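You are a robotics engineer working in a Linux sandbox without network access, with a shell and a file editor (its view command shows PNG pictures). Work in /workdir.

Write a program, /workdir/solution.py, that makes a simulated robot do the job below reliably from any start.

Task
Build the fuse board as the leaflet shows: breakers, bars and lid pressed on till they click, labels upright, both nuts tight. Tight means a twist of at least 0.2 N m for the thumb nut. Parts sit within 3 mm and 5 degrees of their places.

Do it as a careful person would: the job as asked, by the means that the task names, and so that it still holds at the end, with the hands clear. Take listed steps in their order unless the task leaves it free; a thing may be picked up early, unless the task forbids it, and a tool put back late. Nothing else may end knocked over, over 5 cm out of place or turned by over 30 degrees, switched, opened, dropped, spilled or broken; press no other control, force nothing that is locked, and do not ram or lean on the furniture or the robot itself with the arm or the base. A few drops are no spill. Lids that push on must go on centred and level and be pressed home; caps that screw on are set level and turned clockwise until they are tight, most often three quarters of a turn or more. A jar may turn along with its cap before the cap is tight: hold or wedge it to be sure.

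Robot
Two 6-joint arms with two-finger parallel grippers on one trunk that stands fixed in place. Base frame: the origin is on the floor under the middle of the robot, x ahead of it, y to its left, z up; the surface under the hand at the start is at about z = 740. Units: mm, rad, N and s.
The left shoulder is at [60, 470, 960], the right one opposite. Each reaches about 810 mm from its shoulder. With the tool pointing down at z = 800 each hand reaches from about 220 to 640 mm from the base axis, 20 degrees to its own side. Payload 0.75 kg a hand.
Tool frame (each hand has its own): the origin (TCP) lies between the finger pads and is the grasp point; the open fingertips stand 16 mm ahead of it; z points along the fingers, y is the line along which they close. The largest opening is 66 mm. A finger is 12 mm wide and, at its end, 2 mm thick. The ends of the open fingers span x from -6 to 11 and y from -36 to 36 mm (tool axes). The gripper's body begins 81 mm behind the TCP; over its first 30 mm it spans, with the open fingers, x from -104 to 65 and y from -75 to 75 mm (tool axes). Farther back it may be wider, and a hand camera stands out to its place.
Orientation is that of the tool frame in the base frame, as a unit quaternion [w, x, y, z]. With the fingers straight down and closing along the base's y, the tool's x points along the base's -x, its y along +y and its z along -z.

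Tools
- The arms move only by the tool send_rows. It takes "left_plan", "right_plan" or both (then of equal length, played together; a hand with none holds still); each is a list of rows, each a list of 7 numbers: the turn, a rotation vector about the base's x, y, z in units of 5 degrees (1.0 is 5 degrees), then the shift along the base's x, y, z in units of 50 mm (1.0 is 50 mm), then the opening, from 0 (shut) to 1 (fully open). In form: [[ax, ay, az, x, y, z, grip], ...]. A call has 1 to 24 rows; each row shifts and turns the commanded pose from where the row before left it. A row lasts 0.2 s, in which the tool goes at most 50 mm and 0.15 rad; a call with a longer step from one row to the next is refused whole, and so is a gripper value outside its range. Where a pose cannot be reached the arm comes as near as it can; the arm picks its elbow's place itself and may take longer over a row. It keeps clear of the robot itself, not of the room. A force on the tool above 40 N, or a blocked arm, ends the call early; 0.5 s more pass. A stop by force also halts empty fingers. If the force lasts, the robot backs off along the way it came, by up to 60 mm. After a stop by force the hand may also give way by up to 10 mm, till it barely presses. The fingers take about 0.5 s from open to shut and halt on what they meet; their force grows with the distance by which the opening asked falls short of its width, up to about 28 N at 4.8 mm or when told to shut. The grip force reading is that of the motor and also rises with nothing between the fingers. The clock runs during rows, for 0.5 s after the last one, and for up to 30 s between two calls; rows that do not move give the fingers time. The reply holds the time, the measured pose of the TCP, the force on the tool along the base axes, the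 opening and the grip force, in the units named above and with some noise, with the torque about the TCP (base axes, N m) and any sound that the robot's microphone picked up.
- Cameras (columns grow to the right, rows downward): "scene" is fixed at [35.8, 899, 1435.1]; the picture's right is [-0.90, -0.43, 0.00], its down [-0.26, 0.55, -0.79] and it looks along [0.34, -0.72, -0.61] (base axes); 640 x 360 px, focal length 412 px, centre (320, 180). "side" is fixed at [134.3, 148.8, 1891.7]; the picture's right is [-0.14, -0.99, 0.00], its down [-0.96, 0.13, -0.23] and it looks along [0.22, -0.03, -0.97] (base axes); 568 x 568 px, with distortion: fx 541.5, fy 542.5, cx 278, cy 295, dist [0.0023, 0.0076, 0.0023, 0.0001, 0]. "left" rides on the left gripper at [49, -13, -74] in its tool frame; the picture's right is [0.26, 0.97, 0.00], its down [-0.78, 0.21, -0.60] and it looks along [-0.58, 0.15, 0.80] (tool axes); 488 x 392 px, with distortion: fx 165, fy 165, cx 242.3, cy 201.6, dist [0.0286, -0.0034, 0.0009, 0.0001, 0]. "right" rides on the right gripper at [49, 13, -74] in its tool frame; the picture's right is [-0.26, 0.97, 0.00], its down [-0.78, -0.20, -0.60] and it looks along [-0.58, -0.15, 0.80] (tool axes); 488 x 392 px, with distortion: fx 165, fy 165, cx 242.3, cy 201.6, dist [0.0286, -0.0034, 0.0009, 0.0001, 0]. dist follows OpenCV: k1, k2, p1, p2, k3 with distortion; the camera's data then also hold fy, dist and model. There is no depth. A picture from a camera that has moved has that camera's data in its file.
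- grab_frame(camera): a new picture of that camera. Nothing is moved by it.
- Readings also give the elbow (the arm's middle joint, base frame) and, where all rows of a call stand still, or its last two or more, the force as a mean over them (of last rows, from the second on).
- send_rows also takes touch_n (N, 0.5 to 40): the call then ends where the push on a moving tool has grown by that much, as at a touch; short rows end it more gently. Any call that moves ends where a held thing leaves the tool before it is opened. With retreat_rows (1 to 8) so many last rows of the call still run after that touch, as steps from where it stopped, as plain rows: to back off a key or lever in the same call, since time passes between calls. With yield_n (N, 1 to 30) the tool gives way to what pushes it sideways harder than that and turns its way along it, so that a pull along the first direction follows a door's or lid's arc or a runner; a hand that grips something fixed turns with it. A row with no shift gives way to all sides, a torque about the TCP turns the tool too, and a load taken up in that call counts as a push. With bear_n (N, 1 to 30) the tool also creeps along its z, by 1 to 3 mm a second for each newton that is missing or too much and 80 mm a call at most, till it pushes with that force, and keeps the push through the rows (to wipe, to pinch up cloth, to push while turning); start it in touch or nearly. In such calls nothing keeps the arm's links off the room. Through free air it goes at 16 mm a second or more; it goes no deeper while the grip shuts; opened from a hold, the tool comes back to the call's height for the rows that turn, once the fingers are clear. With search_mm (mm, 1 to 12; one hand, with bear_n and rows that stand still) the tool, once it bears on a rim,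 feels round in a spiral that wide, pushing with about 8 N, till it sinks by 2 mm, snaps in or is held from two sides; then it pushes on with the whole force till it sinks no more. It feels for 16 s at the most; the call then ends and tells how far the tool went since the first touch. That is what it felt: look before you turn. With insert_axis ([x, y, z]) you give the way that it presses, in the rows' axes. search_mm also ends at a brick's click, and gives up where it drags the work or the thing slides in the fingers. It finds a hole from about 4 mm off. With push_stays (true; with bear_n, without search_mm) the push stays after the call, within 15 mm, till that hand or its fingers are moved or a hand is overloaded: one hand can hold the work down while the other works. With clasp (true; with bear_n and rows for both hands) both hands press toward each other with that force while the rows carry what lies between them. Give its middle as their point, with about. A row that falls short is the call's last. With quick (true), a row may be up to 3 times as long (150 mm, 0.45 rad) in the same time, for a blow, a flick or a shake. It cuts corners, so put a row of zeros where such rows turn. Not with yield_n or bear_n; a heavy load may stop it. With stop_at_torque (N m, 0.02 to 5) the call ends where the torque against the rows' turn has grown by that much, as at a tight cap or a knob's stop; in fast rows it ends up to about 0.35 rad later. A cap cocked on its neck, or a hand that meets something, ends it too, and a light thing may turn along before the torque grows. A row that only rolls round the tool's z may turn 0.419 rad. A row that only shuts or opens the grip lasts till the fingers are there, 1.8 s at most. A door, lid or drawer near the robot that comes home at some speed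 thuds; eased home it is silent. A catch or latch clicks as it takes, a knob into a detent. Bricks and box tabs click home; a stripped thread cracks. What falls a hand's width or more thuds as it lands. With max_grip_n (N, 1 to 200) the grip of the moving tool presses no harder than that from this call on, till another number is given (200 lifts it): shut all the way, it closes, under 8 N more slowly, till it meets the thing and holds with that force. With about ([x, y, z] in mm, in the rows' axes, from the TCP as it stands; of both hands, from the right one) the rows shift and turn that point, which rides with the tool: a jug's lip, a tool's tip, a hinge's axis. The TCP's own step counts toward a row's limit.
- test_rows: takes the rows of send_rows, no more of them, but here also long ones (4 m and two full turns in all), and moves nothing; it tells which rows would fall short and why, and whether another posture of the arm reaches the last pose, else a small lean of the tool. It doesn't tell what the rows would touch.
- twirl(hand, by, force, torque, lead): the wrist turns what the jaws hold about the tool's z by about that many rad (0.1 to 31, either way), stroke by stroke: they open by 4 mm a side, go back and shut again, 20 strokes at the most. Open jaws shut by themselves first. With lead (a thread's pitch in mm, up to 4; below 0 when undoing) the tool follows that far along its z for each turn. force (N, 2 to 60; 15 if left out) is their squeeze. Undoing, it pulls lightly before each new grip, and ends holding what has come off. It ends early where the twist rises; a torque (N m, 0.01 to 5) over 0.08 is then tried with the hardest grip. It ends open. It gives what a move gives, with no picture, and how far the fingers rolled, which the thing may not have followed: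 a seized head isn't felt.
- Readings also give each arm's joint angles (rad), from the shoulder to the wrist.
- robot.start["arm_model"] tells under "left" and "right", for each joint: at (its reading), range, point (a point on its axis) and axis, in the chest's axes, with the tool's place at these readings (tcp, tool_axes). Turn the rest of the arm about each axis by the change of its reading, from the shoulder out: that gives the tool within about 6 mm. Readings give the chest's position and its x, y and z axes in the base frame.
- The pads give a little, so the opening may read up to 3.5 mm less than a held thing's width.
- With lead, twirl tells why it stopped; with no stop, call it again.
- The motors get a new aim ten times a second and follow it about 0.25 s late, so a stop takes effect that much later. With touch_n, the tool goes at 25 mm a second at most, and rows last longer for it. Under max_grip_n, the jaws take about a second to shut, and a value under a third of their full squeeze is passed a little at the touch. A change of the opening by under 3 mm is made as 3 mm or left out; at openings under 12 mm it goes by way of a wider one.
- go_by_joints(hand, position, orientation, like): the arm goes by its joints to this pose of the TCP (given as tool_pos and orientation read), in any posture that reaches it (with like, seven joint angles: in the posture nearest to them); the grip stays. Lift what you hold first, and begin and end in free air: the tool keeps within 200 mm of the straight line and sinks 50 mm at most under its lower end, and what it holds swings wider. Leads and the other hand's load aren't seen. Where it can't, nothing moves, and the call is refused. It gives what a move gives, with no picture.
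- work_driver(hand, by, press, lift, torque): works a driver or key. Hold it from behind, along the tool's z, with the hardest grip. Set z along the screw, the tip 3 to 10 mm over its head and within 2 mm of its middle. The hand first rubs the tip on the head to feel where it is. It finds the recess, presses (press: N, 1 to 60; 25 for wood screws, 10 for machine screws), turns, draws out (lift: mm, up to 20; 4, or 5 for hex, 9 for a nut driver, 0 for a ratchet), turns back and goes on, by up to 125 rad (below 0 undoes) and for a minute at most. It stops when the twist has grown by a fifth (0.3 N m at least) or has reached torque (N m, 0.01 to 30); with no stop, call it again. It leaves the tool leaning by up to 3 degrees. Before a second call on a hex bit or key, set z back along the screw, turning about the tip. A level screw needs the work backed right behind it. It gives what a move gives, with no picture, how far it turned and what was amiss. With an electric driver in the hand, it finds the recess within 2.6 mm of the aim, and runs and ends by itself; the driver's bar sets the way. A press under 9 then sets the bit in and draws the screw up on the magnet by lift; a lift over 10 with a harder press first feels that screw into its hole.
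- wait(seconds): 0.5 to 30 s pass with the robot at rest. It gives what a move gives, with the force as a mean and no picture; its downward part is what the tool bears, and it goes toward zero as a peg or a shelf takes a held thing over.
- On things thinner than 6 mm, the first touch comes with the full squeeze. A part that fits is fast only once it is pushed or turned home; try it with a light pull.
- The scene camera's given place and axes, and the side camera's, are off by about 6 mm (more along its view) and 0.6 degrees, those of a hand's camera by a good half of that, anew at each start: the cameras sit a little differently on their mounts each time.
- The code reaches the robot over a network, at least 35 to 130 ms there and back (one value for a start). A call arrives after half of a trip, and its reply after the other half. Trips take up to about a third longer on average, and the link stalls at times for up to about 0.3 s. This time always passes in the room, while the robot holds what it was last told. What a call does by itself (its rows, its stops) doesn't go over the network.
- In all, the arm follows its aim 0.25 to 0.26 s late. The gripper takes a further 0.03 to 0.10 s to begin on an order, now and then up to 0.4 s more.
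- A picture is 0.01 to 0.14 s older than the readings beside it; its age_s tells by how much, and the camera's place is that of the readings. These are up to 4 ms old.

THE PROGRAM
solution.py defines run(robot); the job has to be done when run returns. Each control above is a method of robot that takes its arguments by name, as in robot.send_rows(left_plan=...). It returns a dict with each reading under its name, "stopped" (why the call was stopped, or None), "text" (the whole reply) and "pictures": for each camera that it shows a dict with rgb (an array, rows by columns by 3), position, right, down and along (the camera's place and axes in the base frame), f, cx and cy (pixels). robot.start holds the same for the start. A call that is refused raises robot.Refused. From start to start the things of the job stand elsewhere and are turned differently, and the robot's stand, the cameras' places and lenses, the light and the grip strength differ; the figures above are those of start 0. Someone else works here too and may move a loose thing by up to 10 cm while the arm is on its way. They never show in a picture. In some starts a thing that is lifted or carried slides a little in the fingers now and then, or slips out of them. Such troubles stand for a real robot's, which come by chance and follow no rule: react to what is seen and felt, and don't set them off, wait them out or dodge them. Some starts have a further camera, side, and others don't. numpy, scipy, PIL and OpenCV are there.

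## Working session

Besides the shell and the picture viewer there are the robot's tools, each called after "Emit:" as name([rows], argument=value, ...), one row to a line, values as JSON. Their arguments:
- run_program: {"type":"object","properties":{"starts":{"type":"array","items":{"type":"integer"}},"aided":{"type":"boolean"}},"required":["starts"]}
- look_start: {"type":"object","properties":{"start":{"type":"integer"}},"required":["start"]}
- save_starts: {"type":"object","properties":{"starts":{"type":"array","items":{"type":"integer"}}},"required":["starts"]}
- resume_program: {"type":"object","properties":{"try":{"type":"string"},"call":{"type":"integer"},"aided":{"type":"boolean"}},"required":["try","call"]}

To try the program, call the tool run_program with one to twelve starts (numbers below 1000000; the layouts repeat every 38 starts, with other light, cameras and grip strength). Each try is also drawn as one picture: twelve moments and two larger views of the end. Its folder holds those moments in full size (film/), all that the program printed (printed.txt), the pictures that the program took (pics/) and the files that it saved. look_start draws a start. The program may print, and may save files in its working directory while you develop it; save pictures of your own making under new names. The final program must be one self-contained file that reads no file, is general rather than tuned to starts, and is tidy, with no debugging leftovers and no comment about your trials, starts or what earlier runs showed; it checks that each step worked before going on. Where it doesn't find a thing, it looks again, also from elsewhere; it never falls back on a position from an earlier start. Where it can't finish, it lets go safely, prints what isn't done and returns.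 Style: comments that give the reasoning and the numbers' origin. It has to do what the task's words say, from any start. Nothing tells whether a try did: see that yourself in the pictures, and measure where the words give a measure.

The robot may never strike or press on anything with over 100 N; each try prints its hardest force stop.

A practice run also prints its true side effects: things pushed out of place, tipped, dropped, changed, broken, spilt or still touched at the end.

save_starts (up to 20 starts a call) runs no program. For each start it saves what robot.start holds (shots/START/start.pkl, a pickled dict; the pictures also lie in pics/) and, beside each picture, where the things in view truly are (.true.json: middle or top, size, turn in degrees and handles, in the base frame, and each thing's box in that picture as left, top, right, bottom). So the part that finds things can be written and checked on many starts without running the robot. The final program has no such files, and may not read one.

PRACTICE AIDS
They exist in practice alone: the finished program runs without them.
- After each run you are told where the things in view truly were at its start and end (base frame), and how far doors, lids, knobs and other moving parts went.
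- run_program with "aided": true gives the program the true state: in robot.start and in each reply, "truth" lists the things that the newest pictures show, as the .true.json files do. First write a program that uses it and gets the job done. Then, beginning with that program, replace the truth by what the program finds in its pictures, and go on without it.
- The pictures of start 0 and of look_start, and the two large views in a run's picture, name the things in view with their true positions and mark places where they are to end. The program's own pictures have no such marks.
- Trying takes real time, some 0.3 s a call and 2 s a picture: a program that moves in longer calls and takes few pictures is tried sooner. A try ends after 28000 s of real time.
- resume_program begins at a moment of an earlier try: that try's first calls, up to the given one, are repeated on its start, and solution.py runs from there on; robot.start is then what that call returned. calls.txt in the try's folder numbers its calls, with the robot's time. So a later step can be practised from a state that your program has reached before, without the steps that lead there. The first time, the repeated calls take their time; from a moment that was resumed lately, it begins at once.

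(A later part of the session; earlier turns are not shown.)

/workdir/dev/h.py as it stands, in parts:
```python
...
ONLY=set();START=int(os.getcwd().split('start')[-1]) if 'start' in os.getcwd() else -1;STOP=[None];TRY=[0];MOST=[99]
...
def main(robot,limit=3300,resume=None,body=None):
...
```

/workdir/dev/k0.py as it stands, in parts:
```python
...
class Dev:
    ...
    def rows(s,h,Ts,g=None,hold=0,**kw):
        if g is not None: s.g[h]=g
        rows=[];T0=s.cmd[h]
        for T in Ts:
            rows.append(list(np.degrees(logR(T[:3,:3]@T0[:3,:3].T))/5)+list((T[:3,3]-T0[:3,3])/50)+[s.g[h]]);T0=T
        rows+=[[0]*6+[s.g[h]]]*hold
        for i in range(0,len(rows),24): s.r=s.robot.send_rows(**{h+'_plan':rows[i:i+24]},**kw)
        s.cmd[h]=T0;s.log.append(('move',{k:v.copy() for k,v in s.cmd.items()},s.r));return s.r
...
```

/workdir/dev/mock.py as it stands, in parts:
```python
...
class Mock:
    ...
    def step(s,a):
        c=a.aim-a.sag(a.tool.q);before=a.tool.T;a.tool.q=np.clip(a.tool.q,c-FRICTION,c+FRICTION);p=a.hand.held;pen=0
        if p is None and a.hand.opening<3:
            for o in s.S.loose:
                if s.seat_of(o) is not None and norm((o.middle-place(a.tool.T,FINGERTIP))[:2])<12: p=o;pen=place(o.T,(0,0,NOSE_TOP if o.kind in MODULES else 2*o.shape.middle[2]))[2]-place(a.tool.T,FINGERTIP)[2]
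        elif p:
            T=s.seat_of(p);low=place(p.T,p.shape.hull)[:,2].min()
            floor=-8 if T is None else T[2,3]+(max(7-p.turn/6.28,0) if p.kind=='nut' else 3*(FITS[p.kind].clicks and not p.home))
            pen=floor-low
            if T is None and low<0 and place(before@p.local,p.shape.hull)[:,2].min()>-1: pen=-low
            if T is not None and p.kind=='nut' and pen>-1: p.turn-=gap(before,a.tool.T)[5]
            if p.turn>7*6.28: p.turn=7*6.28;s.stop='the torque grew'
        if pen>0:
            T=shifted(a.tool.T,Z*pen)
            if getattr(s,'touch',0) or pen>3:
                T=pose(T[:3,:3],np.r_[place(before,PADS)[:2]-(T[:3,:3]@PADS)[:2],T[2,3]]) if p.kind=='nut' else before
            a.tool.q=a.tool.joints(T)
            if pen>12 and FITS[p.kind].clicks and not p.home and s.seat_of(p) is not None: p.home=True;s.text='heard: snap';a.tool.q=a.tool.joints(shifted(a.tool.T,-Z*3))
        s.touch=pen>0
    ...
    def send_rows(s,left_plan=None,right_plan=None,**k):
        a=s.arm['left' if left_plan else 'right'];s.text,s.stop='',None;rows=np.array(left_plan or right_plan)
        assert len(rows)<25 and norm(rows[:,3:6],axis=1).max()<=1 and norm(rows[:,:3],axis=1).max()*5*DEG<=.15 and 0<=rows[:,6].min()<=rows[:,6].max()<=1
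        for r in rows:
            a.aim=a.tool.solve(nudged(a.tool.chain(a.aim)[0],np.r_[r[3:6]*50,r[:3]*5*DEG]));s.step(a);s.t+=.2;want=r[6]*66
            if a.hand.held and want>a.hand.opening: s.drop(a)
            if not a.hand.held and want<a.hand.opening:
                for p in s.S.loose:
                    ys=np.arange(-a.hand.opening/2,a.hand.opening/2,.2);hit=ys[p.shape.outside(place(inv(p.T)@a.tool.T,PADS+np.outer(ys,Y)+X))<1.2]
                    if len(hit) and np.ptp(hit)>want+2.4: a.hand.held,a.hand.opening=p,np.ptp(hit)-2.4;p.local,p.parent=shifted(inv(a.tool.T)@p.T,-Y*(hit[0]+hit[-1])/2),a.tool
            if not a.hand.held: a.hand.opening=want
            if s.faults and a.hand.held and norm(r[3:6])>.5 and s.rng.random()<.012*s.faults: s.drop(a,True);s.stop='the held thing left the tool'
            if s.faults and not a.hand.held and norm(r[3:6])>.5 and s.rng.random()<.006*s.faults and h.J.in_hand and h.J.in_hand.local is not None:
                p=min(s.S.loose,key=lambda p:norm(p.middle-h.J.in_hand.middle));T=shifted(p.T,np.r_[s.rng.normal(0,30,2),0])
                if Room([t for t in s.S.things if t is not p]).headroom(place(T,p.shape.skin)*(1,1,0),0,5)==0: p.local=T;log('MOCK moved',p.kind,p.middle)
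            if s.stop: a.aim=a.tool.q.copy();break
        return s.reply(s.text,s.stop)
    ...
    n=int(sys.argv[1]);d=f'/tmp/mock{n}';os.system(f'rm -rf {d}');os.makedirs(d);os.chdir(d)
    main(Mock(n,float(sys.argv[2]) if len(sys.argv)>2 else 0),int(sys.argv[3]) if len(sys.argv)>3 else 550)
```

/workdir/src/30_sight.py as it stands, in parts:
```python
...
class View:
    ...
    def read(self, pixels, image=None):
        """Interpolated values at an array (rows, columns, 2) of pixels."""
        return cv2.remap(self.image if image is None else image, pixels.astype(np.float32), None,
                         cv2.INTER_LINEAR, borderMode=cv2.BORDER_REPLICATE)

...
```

```bash
cd /workdir/dev; python3 - <<'E'
s=open('mock.py').read()
s=s.replace("norm(rows[:,:3],axis=1).max()*5*DEG<=.15 and","norm(rows[:,:3],axis=1).max()*5*DEG<=(.45 if k.get('quick') else .15) and")
s=s.replace("max(7-p.turn/6.28,0)","max(7.7-1.2*p.turn/6.28,0)").replace("if p.turn>7*6.28: p.turn=7*6.28","if p.turn>6.4*6.28: p.turn=6.4*6.28")
s=s.replace("    main(Mock(","    h.MOST[0]=5;h.ONLY.update(os.environ.get('ONLY','').split())\n    main(Mock(")
open('mock.py','w').write(s)
E
ls found*.pkl | tr '\n' ' '; (ONLY="cover nut lid" timeout 400 ../py mock.py 0 0 380 > /tmp/m0.txt 2>&1 &) ; timeout 500 ../py mock.py 1 0 480 > /tmp/m1.txt 2>&1; cat /tmp/m0.txt /tmp/m1.txt
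```

```text
found0.pkl found1.pkl found14.pkl found15.pkl found16.pkl found2.pkl found3.pkl found37.pkl found5.pkl found7.pkl found8.pkl found9.pkl 27 lost after survey ['sleeve']
401 comb: the fingers missed the comb
427 comb: the fingers missed the comb
465 SKIPPED comb
569 No sleeve is to be seen.
570 Not done: sleeve, cover, nut, nut, lid
570 end t 598 wall 221 wait 85 pics 140
```

```bash
cd /workdir; cat src/47_find.py; cat src/35_belief.py
```

```text
# ---------------------------------------------------------------- finding the parts

# How far a paint's hue strays, as a share of its brightness. Metals mirror their surroundings.
STRAY = np.array([{'mat': .02, 'smoke': .03, 'wood': .04, 'white': .03, 'grey': .03, 'steel': .04, 'brass': .09,
                   'copper': .09}.get(name, .06) for name in PAINT], np.float32)
# The least and most brightness of a face that looks up and of one that doesn't, as shares of its paint's.
SHADES = np.log([[{'brass': (.4, 1.7), 'copper': (.55, 1.5), 'mat': (.55, 1.2), 'smoke': (.8, 1.15),
                   'black': (.4, 1.7)}.get(name, (.68, 1.3)) for name in PAINT],
                 [{'brass': (.3, 1.3), 'smoke': (.65, 1.05), 'black': (.25, 1.2)}.get(name, (.3, .95))
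                  for name in PAINT]]).astype(np.float32)
# The ways in which a part can rest on the flat, as turns from upright.
UPRIGHT, ON_SIDE, ON_BACK = [np.eye(3)], [rot(X * np.pi / 2), rot(X * -np.pi / 2)], [rot(X * np.pi)]
ON_END = [rot(Y * np.pi / 2), rot(Y * -np.pi / 2)]
RESTS = {'grommet': UPRIGHT + ON_END[:1], 'neutral': UPRIGHT + ON_END[:1], 'earth': UPRIGHT + ON_END[:1],
         'sleeve': UPRIGHT + ON_SIDE[:1], 'nut': UPRIGHT, 'cover': UPRIGHT, 'lid': UPRIGHT,
         'comb': UPRIGHT + ON_END[1:] + [rot(Y * 54 * DEG)], **{kind: UPRIGHT + ON_SIDE for kind in MODULES}}
# And those that a part only comes to by a fall.
MISHAPS = {'grommet': ON_SIDE[:1], 'neutral': ON_SIDE[:1] + ON_BACK, 'earth': ON_SIDE[:1] + ON_BACK, 'sleeve': [],
           'nut': ON_SIDE[:1], 'cover': [], 'lid': ON_END[:1], 'comb': ON_BACK, **{kind: ON_END for kind in MODULES}}
# The paint by which each kind is first picked out.
TELLTALE = {'grommet': 'black', 'neutral': 'blue', 'earth': 'green', 'sleeve': 'black', 'nut': 'brass',
            'comb': 'copper', 'cover': 'white', 'lid': 'smoke', **{k: sort[1] for k, sort in MODULES.items()}}
# Poses that look much like a part's true one: a module turned about, the comb off by a tooth, the lid off along.
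HALF_TURN = pose(rot(Z * np.pi))
LOOK_ALIKES = {'comb': [pose(p=Y * y) for y in (-18, 18)], 'lid': [pose(p=Y * y) for y in (-10, 10)],
               **{kind: [HALF_TURN] for kind in MODULES if kind != 'blank'}}
# The large and plain come first, so that a small part isn't seen in a piece or a shadow of another.
TIERS = (['cover'], ['main', 'trip', 'orange', 'blue', 'green'], ['blank'], ['comb', 'neutral', 'earth'], ['nut'],
         ['grommet', 'sleeve'], ['lid'])
# A gain or loss in likelihood below this may come from a sliver at the edge of a picture.
CLEAR_GAIN = 100
# The doubt about a part that rests on level ground.
RESTING = spreads((3, 3, 0.3), (0.5, 0.5, 5))
# A true find mostly shows over 0.6 of its edges, a false one under 0.5. Less is put up with at last.
BARS = 0.6, 0.52, 0.4


def edge_share(part, agreement):
    """The share of a part's edges that was found. Those of the clear lid are faint, so it is given more."""
    share = agreement[1] / (agreement[0] + 10)
    return share / 2 + 0.35 if part.kind == 'lid' else share


class Relief:
    """The height of the table and of some things on it, on a grid of 1 mm that reaches from trunk to leaflet."""

    def __init__(self, things):
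        self.corner = np.array([-440, -640])
        self.map = np.full((760, 1320), MAT[2][0], np.float32)
        pieces = [place(thing.T, corners) for thing in things
                  for corners, solid in zip(thing.shape.corners, thing.shape.solid) if solid]
        for corners in sorted(pieces, key=lambda corners: corners[:, 2].max()):
            outline = cv2.convexHull(((corners[:, :2] - self.corner)[:, ::-1] * 16).astype(np.int32))
            cv2.fillConvexPoly(self.map, outline, corners[:, 2].max(), cv2.LINE_4, 4)

    def cells(self, points):
        return tuple(np.clip(points[..., k] - self.corner[k] + 0.5, 0, self.map.shape[k] - 1).astype(np.int32)
                     for k in (0, 1))

    def under(self, points):
        return self.map[self.cells(points)]

    def footing(self, shape, poses):
        """Points on a shape and the ground under them, 2 mm inward: a part may lie right beside a step."""
        points = place(poses, shape.skin)
        return points, self.under(points + 2 * unit((place(poses, shape.middle)[..., None, :] - points) * (1, 1, 0)))

    def level(self, shape, poses):
        return np.ptp(self.footing(shape, poses)[1], axis=-1) < 1

    def settle(self, shape, rests, poses):
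        """Poses let down till the shape touches. On level ground it also falls into the nearest way of resting."""
        ups = np.array(rests)[:, 2]
        up = np.einsum('kij,kj->ki', poses[:, :3, :3], ups[(poses[:, 2, :3] @ ups.T).argmax(1)])
        turn = unit(np.cross(up, Z)) * (np.arccos(np.clip(up[:, 2], -1, 1)) * self.level(shape, poses))[:, None]
        poses = nudged(poses @ pose(p=shape.middle), np.c_[0 * turn, turn]) @ pose(p=-shape.middle)
        points, ground = self.footing(shape, poses)
        return shifted(poses, Z * (ground - points[..., 2]).max(-1)[:, None])


def pixel_worth(depth):
    """A close view tells more than a far one, but far less than its many pixels would have it."""
    return np.minimum(depth / 250, 1) ** 1.5


class Evidence:
    """For every second pixel of a view: the log likelihood of each paint, on a face that looks up or not."""

    def __init__(self, view):
        self.view, self.layers = view, {}
        grid = np.stack(np.meshgrid(np.arange(0, view.width, 2), np.arange(0, view.height, 2)), -1)
        self.columns, self.slopes = grid.shape[1], view.slopes(grid)
        self.pixels = view.image[::2, ::2].reshape(-1, 3)
        self.burnt = (view.raw[::2, ::2].max(2) > 245).ravel()
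        self.likely = np.stack([self.likelihood(paint, k) for k, paint in enumerate(RGB)], 1)
        # What lies beyond the known things may have any colour, and so may a nut's side, which mirrors the ground.
        self.likely[:, [COLOUR['none'], COLOUR['mirror']]] = -1
        self.bare = self.likely[:, COLOUR['smoke']].copy()
        # The lid lets half of the light through.
        self.over_wood = self.likelihood(RGB[COLOUR['smoke']] + (RGB[COLOUR['wood']] - RGB[COLOUR['mat']]) / 2,
                                         COLOUR['smoke'])

    def likelihood(self, paint, k):
        along, bright = self.pixels @ unit(paint), norm(self.pixels, axis=1)
        stray = (STRAY[k] + 0.1 * self.burnt).astype(np.float32)
        hue = (bright ** 2 - along ** 2) / (2.5 + stray * bright) ** 2
        shade = np.log((along + 1) / norm(paint))
        low, high = SHADES[:, k, :1], SHADES[:, k, 1:]
        beyond = (np.maximum(low - shade, 0) + np.maximum(shade - high, 0)) / 0.15
        # A paint that strays further claims each colour less. A few pixels fit nothing: glints, print, edges.
        return np.log(np.exp(-0.5 * (hue + beyond ** 2)) * (0.04 / stray) + 0.04)

    def layer(self, thing, T):
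        """The pixels that a thing covers at a pose in the camera's frame, with its depth and paint at each."""
        depth, who, colour, normal = trace([(thing, T)], self.slopes)
        hit = np.flatnonzero(who == 0)
        return hit, depth[hit], colour[hit] + len(RGB) * (normal[hit] @ self.view.T[2, :3] < 0.7)

    def explain(self, things):
        """Notes the depth of the known things and how well their paints fit, pixel by pixel."""
        count = len(self.slopes)
        self.depth, paint = np.full(count, np.inf, np.float32), np.zeros(count, int)
        for thing, T in self.view.cast_of(things):
            if thing not in self.layers or np.abs(self.layers[thing][0] - T).max() > 0.002:
                self.layers[thing] = T, *self.layer(thing, T)
            _, hit, depth, paints = self.layers[thing]
            nearer = depth < self.depth[hit]
            self.depth[hit[nearer]], paint[hit[nearer]] = depth[nearer], paints[nearer]
            if thing.kind == 'table':
                self.likely[:, COLOUR['smoke']] = np.where(paint == COLOUR['wood'], self.over_wood, self.bare)
        self.fits = self.likely.reshape(-1, count)[paint, np.arange(count)]

    def judge(self, thing):
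        """How much better the picture is explained with a part than without, and the area that it shows; then
        both for its telltale paint alone."""
        hit, depth, paints = self.layer(thing, inv(self.view.T) @ thing.T)
        worth = 4 * pixel_worth(depth) * (depth < self.depth[hit] + 1)
        better = worth * (self.likely.reshape(-1, len(self.fits))[paints, hit] - self.fits[hit])
        telling = paints % len(RGB) == COLOUR[TELLTALE[thing.kind]]
        return better.sum(), worth.sum(), better @ telling, worth @ telling

    def weigh(self, shape, poses):
        """The same for a shape at many poses, roughly: from the spots on its faces."""
        T = (inv(self.view.T) @ poses).astype(np.float32)
        gain, shown = np.zeros((2, len(T)))
        middle = place(T, shape.middle)
        reach = shape.radius * self.view.f[0] / np.maximum(middle[:, 2], 1)
        some = np.flatnonzero((middle[:, 2] > 10) & self.view.shows(self.view.pixels(middle), -1.5 * reach))
        T, turns = T[some], T[some, :3, :3].swapaxes(1, 2)
        spots = shape.spots.astype(np.float32) @ turns + T[:, None, :3, 3]
        slant = -dot(shape.facing.astype(np.float32) @ turns, spots)
        which, spot = np.nonzero((slant > 0) & (spots[..., 2] > 10))
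        spots, slant = spots[which, spot], slant[which, spot]
        pixels = self.view.pixels(spots)
        inside = self.view.shows(pixels, 1.5)
        u, v = (pixels / 2 + 0.5).astype(int).T * inside
        index = v * self.columns + u
        area = (shape.areas[spot] * slant * self.view.f[0] ** 2 / spots[:, 2] ** 3
                * (inside & (spots[:, 2] < self.depth[index] + 3)))
        aside = (poses[some, 2, :3] @ shape.facing.T)[which, spot] < 0.7
        better = self.likely[aside.astype(int), shape.tints[spot], index] - self.fits[index]
        worth = area * pixel_worth(spots[:, 2])
        gain[some], shown[some] = np.bincount(which, worth * better, len(T)), np.bincount(which, worth, len(T))
        return gain, shown

    def seeds(self, colour, count):
        """Rays through pixels that this paint fits better than the known things do, and where they meet those."""
        better = self.likely[:, COLOUR[colour]].max(0) - self.fits
        better = cv2.erode(better.reshape(-1, self.columns), np.ones((2, 2))).ravel()
        some = np.flatnonzero((better > 1) & np.isfinite(self.depth) & (self.depth > 95))
        some = dice.permutation(some)[:count]
        rays = np.c_[self.slopes[some], np.ones(len(some))] @ self.view.T[:3, :3].T
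        return rays, self.view.T[2, 3] + rays[:, 2] * self.depth[some]


class Search:
    """Seeks parts in some views by their paint, among the things that are known."""

    def __init__(self, scene, evidence, fallen=False):
        self.scene, self.evidence, self.relief = scene, evidence, Relief(scene.built)
        self.rests = {kind: RESTS[kind] + MISHAPS[kind] * fallen for kind in RESTS}

    def explain(self, things):
        for e in self.evidence:
            e.explain(things)

    def weigh(self, kind, poses):
        return sum(np.array(e.weigh(SHAPES[kind], poses)) for e in self.evidence)

    def judge(self, thing):
        return sum(np.array(e.judge(thing)) for e in self.evidence)

    def trials(self, kind, count):
        """Resting poses that put a spot of the kind's telltale paint on a pixel of that paint."""
        shape, poses = SHAPES[kind], [np.zeros((0, 4, 4))]
        marks = shape.spots[shape.tints == COLOUR[TELLTALE[kind]]]
        for e in self.evidence:
            rays, grounds = e.seeds(TELLTALE[kind], count)
            if not len(rays):
                continue
            rays, grounds = (np.repeat(a, min(count // len(a), 30), 0) for a in (rays, grounds))
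            R = spin(2, dice.uniform(0, 7, len(rays))) @ dice.choice(self.rests[kind], len(rays))
            T = pose(R, Z * (np.clip(grounds, -8, 80) - (R @ shape.hull.T)[:, 2].min(1))[:, None])
            mark, eye = place(T, dice.choice(marks, len(rays))[:, None])[:, 0], e.view.T[:3, 3]
            poses.append(shifted(T, eye + rays * ((mark[:, 2] - eye[2]) / rays[:, 2])[:, None] - mark))
        poses = np.vstack(poses)
        x, y, _ = place(poses, shape.middle).T
        return poses[(x > TABLE[0][0] - 10) & (x < 170) & (y > TABLE[1][0]) & (y < TABLE[1][1])]

    def polish(self, kind, poses):
        """The resting pose near the given ones that explains the pictures best."""
        shape, rests = SHAPES[kind], self.rests[kind]
        centre, back = pose(p=shape.middle), pose(p=-shape.middle)

        def settle(middles):
            return self.relief.settle(shape, rests, middles @ back) @ centre

        def score(middles):
            # Of two poses that fit alike, the one that tips less is the likelier.
            gain, shown = self.weigh(kind, middles @ back)
            return gain - 0.15 * shown * np.arccos(np.clip(middles[:, 2, :3] @ np.array(rests)[:, 2].T, -1, 1)).min(1)

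        tip, step = min(10, 300 / shape.radius), 3 + shape.radius / 15
        middles = climb(score, settle(poses @ centre), spreads((step, step, 0), (tip, tip, 14)), 3, 10, 14, settle)
        return climb(score, middles[:30], spreads((2.5, 2.5, 0), (tip, tip, 5)), 4, 5, 20, settle)[0] @ back

    def offers(self, kind, places):
        """Poses for a part of this kind at so many likely places."""
        shape, found = SHAPES[kind], []
        poses = self.trials(kind, 2000 // (len(self.evidence) + 1) + 400)
        if len(poses):
            poses = poses[np.argsort(-self.weigh(kind, poses)[0])]
        for _ in range(places):
            if not len(poses):
                break
            near = norm(place(poses - poses[0], shape.middle), axis=1) < max(0.55 * shape.radius, 24)
            # Each way of resting is tried by itself, or the first to fit well would crowd out a better one.
            rest = (poses[:, 2, :3] @ np.array(self.rests[kind])[:, 2].T).argmax(1)
            found += [Thing(kind, self.polish(kind, poses[near & (rest == k)][:40])) for k in np.unique(rest[near])]
            poses = poses[~near]
        return found

    def mark(self, thing):
        """How good a find is, or zero if it is none. A clean fit counts for more than a wide one."""
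        gain, shown, telling, painted = self.judge(thing)
        if gain < max(0.5 * shown, CLEAR_GAIN) or telling < 0.3 * painted or self.overlaps(thing.shape, thing.T):
            return 0
        return gain * np.sqrt(gain / shown)

    def overlaps(self, shape, T):
        """Whether a shape at T would reach deep into another thing, or lie under one."""
        core = place(T, shape.middle + 0.6 * (shape.spots - shape.middle))
        above = place(T, shape.middle) + np.outer(np.arange(0, 40, 2), Z)
        return any((thing.shape.outside(place(inv(thing.T), points)) < 0).mean() > most
                   for thing in self.scene.things for points, most in ((core, 0.15), (above, 0)))

    def likeliest(self, part):
        """A part's pose, or a look-alike of it if that fits the paints better; the edges fit both."""
        poses = [part.T] + [part.T @ slip for slip in LOOK_ALIKES.get(part.kind, [])]
        return max(poses, key=lambda T: self.judge(Thing(part.kind, T))[0])

    def take(self, part, T, least):
        """Puts a part at a pose found by its paint and makes that exact by its edges, if those are there."""
        belief, level = self.scene.belief, self.relief.level(part.shape, T)
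        part.local, part.parent = T, self.scene.bench
        for _ in range(3):
            belief.admit(part, RESTING if level else spreads(3, 8))
            edges = belief.fit([e.view for e in self.evidence], self.scene.things, [part], 8, 4)
            T, part.local = part.local, self.likeliest(part)
            if np.allclose(T, part.local):
                break
        belief.loosen(part, spreads((1, 1, 0.2), (0.3, 0.3, 2)) if level else spreads(2, 3))
        if edge_share(part, sum(e.agreement(part) for e in edges)) < least:
            part.local = None
        return part.local is not None

    def find(self, parts, bars=BARS):
        """Places those of the lost parts that the pictures show."""
        for kinds, least in itertools.product(TIERS, bars):
            waiting = [part for part in parts if part.kind in kinds and part.local is None]
            if not waiting:
                continue
            self.explain(self.scene.things)
            offers = []
            for kind in sorted({part.kind for part in waiting}):
                offers += self.offers(kind, 1 + sum(TELLTALE[part.kind] == TELLTALE[kind] for part in waiting))
            for mark, offer in sorted(((self.mark(o), o) for o in offers), key=lambda entry: -entry[0]):
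                part = next((part for part in waiting if part.kind == offer.kind and part.local is None), None)
                # The board has paint and edges of all sorts, so a find on it has to fit better.
                bar = least + 0.12 * (self.relief.under(offer.middle) > 1)
                if part and mark and self.mark(offer) > 0.5 * mark and self.take(part, offer.T, bar):
                    self.explain(self.scene.things)
# ---------------------------------------------------------------- what is known, and how well

class Belief:
    """A Kalman filter over the corrections of frames. The frames hold the means; this holds their covariance."""

    def __init__(self):
        self.slots, self.P, self.moved = {}, np.zeros((0, 0)), np.zeros(0)

    def admit(self, frame, spread, pivot=None):
        """Takes a frame in, or forgets all that was known of it, and leaves it uncertain by spread."""
        if frame not in self.slots:
            self.slots[frame] = slice(len(self.P), len(self.P) + len(spread))
            self.P, self.moved = np.pad(self.P, (0, len(spread))), np.pad(self.moved, (0, len(spread)))
        slot = self.slots[frame]
        self.P[slot], self.P[:, slot] = 0, 0
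        self.loosen(frame, spread, pivot)

    def loosen(self, frame, spread, pivot=None):
        """Adds to a frame's doubt. It may have turned about its origin, or about a pivot in its parent's frame."""
        slot, root = self.slots[frame], np.diag(spread)
        if pivot is not None:
            root[:3, 3:] = np.cross(root[3:, 3:], frame.local[:3, 3] - pivot).T
        self.P[slot, slot] += root @ root.T

    def fade(self, frame, kept, spread):
        """Keeps only a share of what is known of each of a frame's numbers; the rest is drawn anew."""
        slot = self.slots[frame]
        self.P[slot] *= kept[:, None]
        self.P[:, slot] *= kept
        self.loosen(frame, spread * np.sqrt(1 - kept ** 2))

    def memory(self):
        return self.P.copy(), {frame: frame.mean for frame in self.slots}

    def recall(self, memory):
        self.P, self.moved[:] = memory[0].copy(), 0
        for frame, mean in memory[1].items():
            frame.mean = mean

    def twists(self, frame):
        """How each unknown moves a frame, through its own pose or those of its parents."""
        J = np.zeros((6, len(self.P)))
        while frame is not None:
            if frame in self.slots:
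                J[:, self.slots[frame]] = frame.twists()
            frame = frame.parent
        return J

    def doubt(self, frame, other, point):
        """The standard deviation in mm of a point on one frame, seen from another."""
        J = self.twists(frame) - self.twists(other)
        J = J[:3] + np.cross(J[3:].T, point).T
        return np.sqrt(np.trace(J @ self.P @ J.T))

    def apply(self, step):
        for frame, slot in self.slots.items():
            if frame.local is not None:
                frame.correct(step[slot])
        self.moved += step

    def lead(self, frame, other, T):
        """Starts the next fit with frame at pose T relative to other, by the likeliest corrections."""
        for _ in range(3):
            J, p = self.twists(frame) - self.twists(other), frame.T[:3, 3]
            J[:3] += np.cross(J[3:].T, p).T
            slack = np.diag(spreads(0.3, 0.1) ** 2)
            self.apply(self.P @ J.T @ np.linalg.solve(J @ self.P @ J.T + slack, gap(frame.T, other.T @ T)))

    def seek(self, view, things, sought, step, tries=1500):
        """A coarse search for things that move as one, over all the poses that their doubt allows."""
        edges, frame = Edges(view, things, sought), sought[0]
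        if edges.sure.sum() < 25:
            return 0
        J, back = self.twists(frame) - self.twists(view.camera), inv(view.T)
        J[:3] += np.cross(J[3:].T, view.T[:3, 3]).T
        J = np.kron(np.eye(2), back[:3, :3]) @ J
        root = np.linalg.cholesky(J @ self.P @ J.T + 1e-10 * np.eye(6))
        leaders, width = np.zeros((1, 6)), np.median(self.widths(edges, 60))
        for k in range(6):
            parents = leaders[np.arange(tries // 3 if k else tries) % len(leaders)]
            draws = np.vstack([leaders, parents + step * dice.normal(size=parents.shape)])
            moves = pose(rot(draws @ root[3:].T), draws @ root[:3].T)
            marks = edges.contrast(moves, np.clip(width * step / 5, 1.2, 7)) - 0.003 * dot(draws, draws)
            leaders, step = draws[np.argsort(-marks)[:24 >> k // 2]], step * (0.55 if k else 0.35)
        self.lead(frame, view.camera, moves[marks.argmax()] @ back @ frame.T)
        return marks.max()

    def fit(self, views, things, sought, widest=10.0, rounds=3):
        """Corrects all frames till the edges of the sought things lie on those in the views. Returns the edges."""
        eye, H = np.eye(len(self.P)), np.zeros_like(self.P)
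        for k in range(rounds):
            if k in (0, rounds - 1):
                edges = [Edges(view, things, sought) for view in views]
            # The search is as wide as a point's place is in doubt, and narrows to 1.7 px in the last round.
            widths = [1.7 * (self.widths(e, widest) / 1.7) ** (1 - k / (rounds - 1)) for e in edges]
            for e, width in zip(edges, widths):
                e.match(width)
            for _ in range(3):
                H, b = np.zeros_like(self.P), np.zeros(len(self.P))
                for e, width in zip(edges, widths):
                    self.gather(e, width, H, b)
                self.apply(np.linalg.solve(eye + self.P @ H, self.P @ (b + H @ self.moved)) - self.moved)
        self.P = np.linalg.solve(eye + self.P @ H, self.P)
        self.P = (self.P + self.P.T) / 2
        self.moved[:] = 0
        return edges

    def widths(self, edges, widest):
        edges.target = edges.aim()[1]
        J, camera = edges.errors()[1], self.twists(edges.view.camera)
        variance = np.zeros(len(J))
        for index in np.unique(edges.who):
            D, mine = self.twists(edges.cast[index]) - camera, edges.who == index
            variance[mine] = dot(J[mine] @ (D @ self.P @ D.T), J[mine])
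        return np.clip(2 * np.sqrt(variance + 0.6), 1.7, widest)

    def gather(self, edges, width, H, b):
        """Adds one picture's share to the normal equations, thing by thing."""
        (error, J), camera = edges.errors(), self.twists(edges.view.camera)
        # Neighbouring points err alike, so each counts as if good to 0.7 px; far matches count ever less.
        weight = edges.weight / 0.7 ** 2 / (1 + (error / (0.5 * width)) ** 2) ** 2
        for index in np.unique(edges.who):
            thing, mine = edges.cast[index], edges.who == index
            D = self.twists(thing) - camera
            info, push = J[mine].T @ (J[mine] * weight[mine, None]), -J[mine].T @ (weight * error)[mine]
            # Light and the shapes' faults bias a thing's edges as a whole, by about 0.15 mm.
            bias = np.diag([0.15] * 3 + [0.15 / thing.shape.radius] * 3)
            bias[:3, 3:] = np.cross(thing.middle, bias[3:, 3:]).T
            damp = np.linalg.inv(np.eye(6) + info @ bias @ bias.T)
            H += D.T @ (damp @ info) @ D
            b += D.T @ (damp @ push)
```

```bash
cat /tmp/m0.txt; echo; head -30 /tmp/mock1/out.txt | cut -c1-700; echo; tail -n +20 /tmp/mock0/out.txt | cut -c1-200 | head -150
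```

```text
78 nut: the fingers missed the nut
89 nut: the fingers missed the nut
136 nut: the fingers missed the nut
194 SKIPPED nut
331 nut: the right arm fell short: the torque grew
339 nut: the right arm fell short: the torque grew
451 lid: the lid does not go into its seat
549 lid: the lid does not go into its seat
647 lid: the lid does not go into its seat
745 lid: the lid does not go into its seat
843 lid: the lid does not go into its seat
850 SKIPPED lid
851 The fuse board is built.
851 end t 778 wall 225 wait 152 pics 193

   1     sync l [0. 0. 0.]
   2     sync r [0. 0. 0.]
  20   seek
  23    look r fixed 0.82 hand [-0.   0.1 -0.2]  
  25    look r fixed 0.86 hand [ 0.  -0.   0.1]  
  27    look r fixed 0.71 hand [ 0.   0.  -0.2]  
  27 base [-532.9  -95.  -749.6] grommet [-109, -184, 11] t1 | grommet [-226, 199, 12] t1 | grommet [-162, -62, 11] t0 | neutral [-151, 16, 7] t90 | earth [-225, -106, 7] t88 | main [111, -412, 18] t78 | trip [-223, -316, 16] t89 | orange [48, -265, 39] t1 | blue [48, -205, 38] t1 | blue [-63, -364, 38] t0 | green [-63, -319, 38] t0 | green [-62, -275, 38] t0 | blank [-186, -397, 9] t90 | comb [-219, 57, 12] t1 | sleeve [-213, -226, 20] t0 | sleeve LOST | cover [0, 315, 25] t1 | nut [-128, -128, 9] t0 | nut [-81, -233, 8] t0 | lid [-186, 334, 11] t1
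  27 !! lost after survey ['sleeve']
  27 == grommet t 28 wall 27 wait 6 pics 11
  27  pick grommet left cost 10 at [-161.7  -62.4   11.2] tilt 0 w 13 pad [ 0.   0.  13.5] lean 0 > 0 to [-85.2  70.    7.1] True
  30    look l fixed 0.84 hand [-0.2  0.1 -0.3] grommet 71/78 moved [-0.1 -0.1  0. ][-0.2 -0.1 -0.1] 
  31     line err [-0.2 -0.2  0. ] 
  32     line err [-0.2 -0.1 -0. ] 
  33     holds 12.399999999999947 0
  35    look l fixed 0.88 hand [0.1 0.  0.1] grommet 55/60 moved [0.  0.  0.2][ 0.2  0.2 -0.2]  part [-0.   0.1 45.1][ 0.2  0.2 -0.2]
  35     hold [ 0.  -0.1 -0.1][0.2 0.2 0.1]  shade 1.00
  36     line err [0.1 0.1 0. ]  part [ 0.1  0.  33. ][ 0.2  0.2 -0.2]
  37    look l fixed 0.87 hand [ 0.  0. -0.] grommet 55/60 moved [0. 0. 0.][ 0.   0.1 -0. ]  part [ 0.1  0.1 33. ][ 0.2  0.3 -0.2]
  37     hold [ 0. -0. -0.][ 0.1 -0.   0. ]  shade 1.00
  38     line err [0.1 0.1 0. ]  part [ 0.2  0.1 28. ][ 0.2  0.3 -0.2]
  39     line err [0.1 0.1 0. ]  part [ 0.2  0.1 13. ][ 0.2  0.3 -0.2]
  40     line err [0.1 0.1 1. ]  part [0.2 0.1 0. ][ 0.2  0.3 -0.2]
  43     line err [ 0.  -0.1  0.1] 
  43   inserted False
  44    look l fixed 0.84 hand [ 0. -0.  0.] grommet 63/74 moved [-0.1 -0.2 -0.5][-0.8  0.2 -0.2] 
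  44   lies_in True [ 0.1 -0.1 -0.5][-0.6  0.5 -0.4]
  44 == grommet t 44 wall 34 wait 9 pics 15
  44  pick grommet left cost 10 at [-225.5  199.5   11.5] tilt 1 w 13 pad [ 0.   0.  13.5] lean 1 > 0 to [-85.2  -0.    7.1] True
  46    look l fixed 0.69 hand [-0.1  0.1  0.1] grommet 70/77 moved [-0.2 -0.1 -0. ][ 0.1  1.  -0.2] 
  47     line err [ 0.  -0.1  0. ] 

  33     hold [-0.  0. -0.][ 0.  0. -0.]  
  36     line err [-0.1 -0.2  0. ] 
  36   inserted False
  37    look l fixed 0.80 hand [-0. -0.  0.] cover 210/230 moved [ 1.2 -1.1 -1.4][-0.3 -0.2  0. ] 
  37   lies_in True [-0.  0.  0.][ 0.  0. -0.]
  37 == nut t 30 wall 25 wait 7 pics 13
  37  pick nut right cost 18 at [-220.4 -316.    13.2] tilt 40 w 25 pad [ 0.   0.  10.5] lean 17 > 23 to [-188.8 -138.1    0. ] False
  40    look r fixed 0.69 hand [ 0.1 -0.1 -0.5] nut 108/118 moved [ 0.3 -0.5  0.4][ 2.8 -1.7  3.5] 
  41     line err [0.1 0.1 0. ] 
  42     line err [-0. -0. -0.] 
  43     holds 24.7999999999999 0
  43   put
  46    look r fixed 0.69 hand [-0.2  0.2  0.3] nut 81/87 moved [-0.3  0.2 -0.4][-0.8 -0.4  0.5] 
  46     hold [-0.2 -0.1  0.6][ 0.5 -0.9 -0.3]  
  47     line err [-0.2 -0.2  1.6] 
  50     line err [0.  0.1 0.1] 
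  50  pick nut left cost 9 at [-189.  -138.3    8.2] tilt 0 w 25 pad [ 0.   0.  10.5] lean 15 > 15 to [  0.  122.   69.4] True
  53    look l fixed 0.76 hand [ 0.1  0.2 -0.2] nut 85/89 moved [ 0.   0.  -0.1][ 0.1  0.  -6.3] 
  54     line err [ 0. -0.  0.] 
  55     line err [-0.  0. -0.] 
  56     holds 24.7999999999999 0
  58    look l fixed 0.85 hand [-0.3 -0.5  0.1] nut 68/75 moved [-0.3 -0.5  0.3][ 0.2 -0.1 -0.1]  part [-0.3 -0.6 35.3][ 0.2 -0.1 -0.1]
  58     hold [ 0.1  0.1 -0.2][-0.  -0.1  0.1]  
  59     line err [ 0.  0. -0.]  part [-0.  -0.  20.6][ 0.2 -0.1 -0.1]
  60    look l fixed 0.84 hand [0. 0. 0.] nut 68/75 moved [ 0.  -0.   0.1][ 0.   0.  -0.2]  part [ 0.  -0.  20.7][ 0.2 -0.  -0.3]
  60     hold [ 0. -0. -0.][-0.1 -0.   0.2]  
  61     line err [0. 0. 0.]  part [ 0.  -0.  15.6][ 0.2 -0.  -0.3]
  62     line err [0.  0.  7.3]  part [0.  0.  7.9][ 0.2 -0.  -0.3]
  63     press 5 F [0, 0, 0] z 89.9  part [-0.   0.   8.1][ 0.6  0.7 -0.4]
  66     line err [-0.  -0.1  0. ] 
  66   inserted False
  67    look l fixed 0.86 hand [0.  0.1 0. ] nut 77/86 moved [-0.  -0.2 -0.2][-0.8 -0.2 -3. ] 
  67   lies_in True [-0.1 -0.1  7.8][-0.1  0.4 -3.3]
  67   screw
  69    look l fixed 0.82 hand [ 0.1  0.1 -0.1] nut 85/96 moved [ 0.1 -0.1  0.4][-0.   0.1 -0.2] 
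  70     line err [-0.  0. -0.] 
  73     twist True 44 0.00 F [0, 0, 0] 275 deg lean 0 err [ -6.9   3.4 -26.9] M [0 0 0] 24.399999999999906
  78     line err [-0. -0.  0.] 
  78 !! nut: the fingers missed the nut
  78   recover
  78   screw
  80    look l fixed 0.83 hand [ 0.1 -0.1 -0.2] nut 82/96 moved [-0.1  0.2  3. ][0. 0. 0.] 
  81     line err [ 0.2  0.3 -0. ] 
  84     twist True 44 0.76 F [0, 0, 0] 275 deg lean 0 err [ -7.7   1.9 -26.9] M [0 0 0] 24.599999999999905
  89     line err [-0.  0.  0.] 
  89 !! nut: the fingers missed the nut
  89   recover
  89   screw
  91    look l fixed 0.84 hand [ 0.  0. -0.] nut 87/95 moved [0.1 0.  1.3][-0.  0.  0.] 
  92     line err [ 0.1  0.2 -0. ] 
  95     twist True 44 1.53 F [0, 0, 0] 275 deg lean 0 err [-2.9 -1.5 -5.1] M [0 0 0] 23.999999999999908
 100     twist True 44 2.29 F [0, 0, 0] 275 deg lean 0 err [-2.4 -1.9 -1.2] M [0 0 0] 23.79999999999991
 105     twist True 44 3.06 F [0, 0, 0] 275 deg lean 0 err [-2.5 -1.9 -1. ] M [0 0 0] 23.999999999999908
 107     line err [-0.  -0.1  0. ] 
 109    look l fixed 0.84 hand [-0.   0.   0.1] nut 80/90 moved [ 0.2 -0.4 -2.6][ 0.1  0.  -0.1] 
 110     line err [-0.1  0.1 -0.4] 
 113     twist True 44 3.82 F [0, 0, 0] 275 deg lean 0 err [-2.4 -1.8 -1.2] M [0 0 0] 24.599999999999905
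 118     twist True 44 4.58 F [0, 0, 0] 275 deg lean 0 err [-2.4 -1.9 -1.1] M [0 0 0] 24.599999999999905
 123     twist True 24 5.35 F [0, 0, 0] 165 deg lean 0 err [ 0.7 -3.  -0.5] M [0 0 0] 23.999999999999908
 125     line err [-0.  -0.1  0. ] 
 127    look l fixed 0.83 hand [ 0.  -0.1 -0.1] nut 88/92 moved [-0.   0.  -0.7][ 0. -0. -0.] 
 128     line err [-0.  0. -0.] 
 131     twist True 24 5.81 F [0, 0, 0] 165 deg lean 0 err [-7.8  3.3 -0.2] M [0 0 0] 23.999999999999908
 136     line err [ 0. -0.  0.] 
 136 !! nut: the fingers missed the nut
 136   recover
 136   screw
 138    look l fixed 0.83 hand [ 0.1  0.  -0.1] nut 18/95 moved [0.  0.1 0.5][ 0.  0. -0.] 
 139     line err [ 0.   0.1 -0. ] 
 142     twist True 24 6.26 F [0, 0, 0] 165 deg lean 0 err [-1.6  1.  -4.5] M [0 0 0] 24.199999999999907
 147     twist True 24 6.72 F [0, 0, 0] 165 deg lean 0 err [0.1 0.1 0. ] M [0 0 0] 23.999999999999908
 152     twist True 24 7.18 F [0, 0, 0] 165 deg lean 0 err [0.1 0.1 0. ] M [0 0 0] 24.199999999999907
 157     twist True 24 7.64 F [0, 0, 0] 165 deg lean 0 err [0.1 0.1 0. ] M [0 0 0] 23.999999999999908
 162     twist True 24 8.10 F [0, 0, 0] 165 deg lean 0 err [0.1 0.1 0. ] M [0 0 0] 24.199999999999907
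 164     line err [-0.  -0.1  0. ] 
 166    look l fixed 0.83 hand [ 0.1 -0.1 -0.1] nut 87/96 moved [-0.2  0.2  3.9][ 0. -0. -0.] 
 167     line err [ 0.   0.1 -0. ] 
 170     twist True 24 8.56 F [0, 0, 0] 165 deg lean 0 err [-1.7  1.  -4.6] M [0 0 0] 23.999999999999908
 175     twist True 24 9.01 F [0, 0, 0] 165 deg lean 0 err [0.1 0.  0. ] M [0 0 0] 24.199999999999907
 180     twist True 24 9.47 F [0, 0, 0] 165 deg lean 0 err [0.1 0.  0. ] M [0 0 0] 23.999999999999908
 185     twist True 24 9.93 F [0, 0, 0] 165 deg lean 0 err [0.1 0.  0. ] M [0 0 0] 24.199999999999907
 190     twist True 24 10.39 F [0, 0, 0] 165 deg lean 0 err [0.1 0.  0. ] M [0 0 0] 23.999999999999908
 192     line err [-0.  -0.1  0. ] 
 194    look l fixed 0.85 hand [-0.1  0.1  0.2] nut 61/68 moved [-0.   0.2 -3.2][ 0. -0.  0.] 
 194 !! SKIPPED nut
 194   recover
 194 == nut t 234 wall 50 wait 22 pics 27
 194  pick nut right cost 10 at [ -20.3 -412.2    3.7] tilt 52 w 25 pad [ 0.   0.  10.5] lean 22 > 30 to [  -0.1 -122.1   69.5] True
 197    look r fixed 0.75 hand [0.1 0.2 0.1] nut 98/100 moved [-0.1 -0.1 -0.3][-0.8 -1.5  0.1] 
 198     line err [ 0.1 -0.   0. ] 
 199     line err [-0.6 -0.  -0.3] 
 200     holds 25.199999999999903 0
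 202    look r fixed 0.84 hand [ 0.1 -0.2  0. ] nut 88/95 moved [-2.4 -0.7  2. ][-0.  -0.   0.3]  part [-2.4 -0.7 37.1][-0.  -0.   0.3]
 202     hold [-1.3 -0.1 -3. ][ 0.2  0.  -0.3]  
 203     line err [-0.  0.  0.]  part [-0.   0.  20.6][-0.  -0.   0.3]
 204    look r fixed 0.85 hand [ 0.1 -0.   0. ] nut 84/88 moved [-0.  -0.   0.2][ 0.1 -0.1  0.3]  part [-0.   0.  20.9][ 0.1 -0.1  0.6]
 204     hold [ 0.1 -0.  -0.2][ 0.2  0.1 -0.3]  
 205     line err [0. 0. 0.]  part [-0.   0.  15.6][ 0.1 -0.1  0.6]
 206     line err [0.  0.  7.1]  part [-0.  -0.   7.7][ 0.1 -0.1  0.6]
 207     press 5 F [0, 0, 0] z 88.7  part [-0.1 -0.1  8.1][-1.3  1.2  0.4]
 210     line err [0.  0.  0.1] 
 210   inserted False
 211    look r fixed 0.85 hand [-0.1  0.  -0. ] nut 92/95 moved [ 0.1  0.2 -0.1][ 0.5 -0.3  0.1] 
 211   lies_in True [0.  0.1 8. ][-0.8  1.   0.5]
 211   screw
 213    look r fixed 0.86 hand [-0.1 -0.1  0.1] nut 90/93 moved [0.  0.2 0.5][-0.1  0.   0.1] 
 214     line err [ 0. -0.  0.] 
 217     twist True 24 0.00 F [0, 0, 0] 105 deg lean 30 err [ 2.  -1.9 -0.6] M [0 0 0] 24.799999999999905
 222     twist True 24 0.29 F [0, 0, 0] 105 deg lean 30 err [ 1.9 -1.9 -0.2] M [0 0 0] 24.199999999999907
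 227     twist True 24 0.58 F [0, 0, 0] 105 deg lean 30 err [ 1.9 -1.9 -0.2] M [0 0 0] 24.799999999999905
 232     twist True 24 0.88 F [0, 0, 0] 105 deg lean 30 err [ 1.9 -1.9 -0.2] M [0 0 0] 24.199999999999907
 237     twist True 24 1.17 F [0, 0, 0] 105 deg lean 30 err [ 1.9 -1.9 -0.2] M [0 0 0] 24.799999999999905
 242     twist True 24 1.46 F [0, 0, 0] 105 deg lean 30 err [ 1.9 -1.9 -0.2] M [0 0 0] 24.199999999999907
 247     twist True 24 1.75 F [0, 0, 0] 105 deg lean 30 err [ 1.9 -1.9 -0.2] M [0 0 0] 24.799999999999905
 249     line err [0.1 0.1 1.1] 
 251    look r fixed 0.86 hand [ 0. -0.  0.] nut 83/93 moved [-0.  -0.  -0.3][-0.  0.  0.] 
 252     line err [ 0.  -0.  -0.1] 
 255     twist True 24 2.04 F [0, 0, 0] 105 deg lean 30 err [ 2.  -1.9 -0.3] M [0 0 0] 24.399999999999906
 260     twist True 24 2.33 F [0, 0, 0] 105 deg lean 30 err [ 1.9 -1.9 -0.3] M [0 0 0] 24.599999999999905
 265     twist True 24 2.62 F [0, 0, 0] 105 deg lean 30 err [ 1.9 -1.9 -0.3] M [0 0 0] 24.399999999999906
 270     twist True 24 2.92 F [0, 0, 0] 105 deg lean 30 err [ 1.9 -1.9 -0.3] M [0 0 0] 24.599999999999905
 275     twist True 24 3.21 F [0, 0, 0] 105 deg lean 30 err [ 1.9 -1.9 -0.3] M [0 0 0] 24.399999999999906
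 280     twist True 24 3.50 F [0, 0, 0] 105 deg lean 30 err [ 1.9 -1.9 -0.3] M [0 0 0] 24.599999999999905
 285     twist True 24 3.79 F [0, 0, 0] 105 deg lean 30 err [ 1.9 -1.9 -0.3] M [0 0 0] 24.599999999999905
 287     line err [0.1 0.1 0.7] 
 289    look r fixed 0.86 hand [-0. -0.  0.] nut 88/93 moved [ 0.   0.  -0.1][ 0.   0.  -0.1] 
 290     line err [ 0.  -0.  -0.1] 
 293     twist True 24 4.08 F [0, 0, 0] 105 deg lean 30 err [ 2.  -1.9 -0.3] M [0 0 0] 24.399999999999906
 298     twist True 24 4.38 F [0, 0, 0] 105 deg lean 30 err [ 1.9 -1.9 -0.3] M [0 0 0] 24.599999999999905
 303     twist True 24 4.67 F [0, 0, 0] 105 deg lean 30 err [ 1.9 -1.9 -0.3] M [0 0 0] 24.399999999999906
 308     twist True 24 4.96 F [0, 0, 0] 105 deg lean 30 err [ 1.9 -1.9 -0.3] M [0 0 0] 24.599999999999905
 313     twist True 24 5.25 F [0, 0, 0] 105 deg lean 30 err [ 1.9 -1.9 -0.3] M [0 0 0] 24.399999999999906
 318     twist True 24 5.54 F [0, 0, 0] 105 deg lean 30 err [ 1.9 -1.9 -0.3] M [0 0 0] 24.599999999999905
 323     twist True 24 5.83 F [0, 0, 0] 105 deg lean 30 err [ 1.9 -1.9 -0.3] M [0 0 0] 24.399999999999906
 325     line err [0.  0.  0.3] 
 327    look r fixed 0.85 hand [ 0.  0. -0.] nut 83/93 moved [-0.  0.  0.][ 0. -0.  0.] 
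 328     line err [ 0.  -0.1 -0.1] 
 330     twist False 24 6.13 F [0, 0, 0] 105 deg lean 30 err [ 1.9 -2.5 -0.2] M [0 0 0] 24.599999999999905
 331 !! nut: the right arm fell short: the torque grew
 331   recover
 331   screw
 332     line err [-0.   0.  -0.1] 
 333     sync r [ 0. -0.  0.]
 335    look r fixed 0.85 hand [ 0.  0. -0.] nut 85/93 moved [0.  0.  0.2][ 0.  -0.   0.1] 
 336     line err [ 0.  -0.  -0.1] 
 339     line err [ 0.  -0.  -0.1] 
 339 !! nut: the right arm fell short: the torque grew
 339   recover
 339   screw
 340     line err [ 0.  -0.  -0.1] 
```

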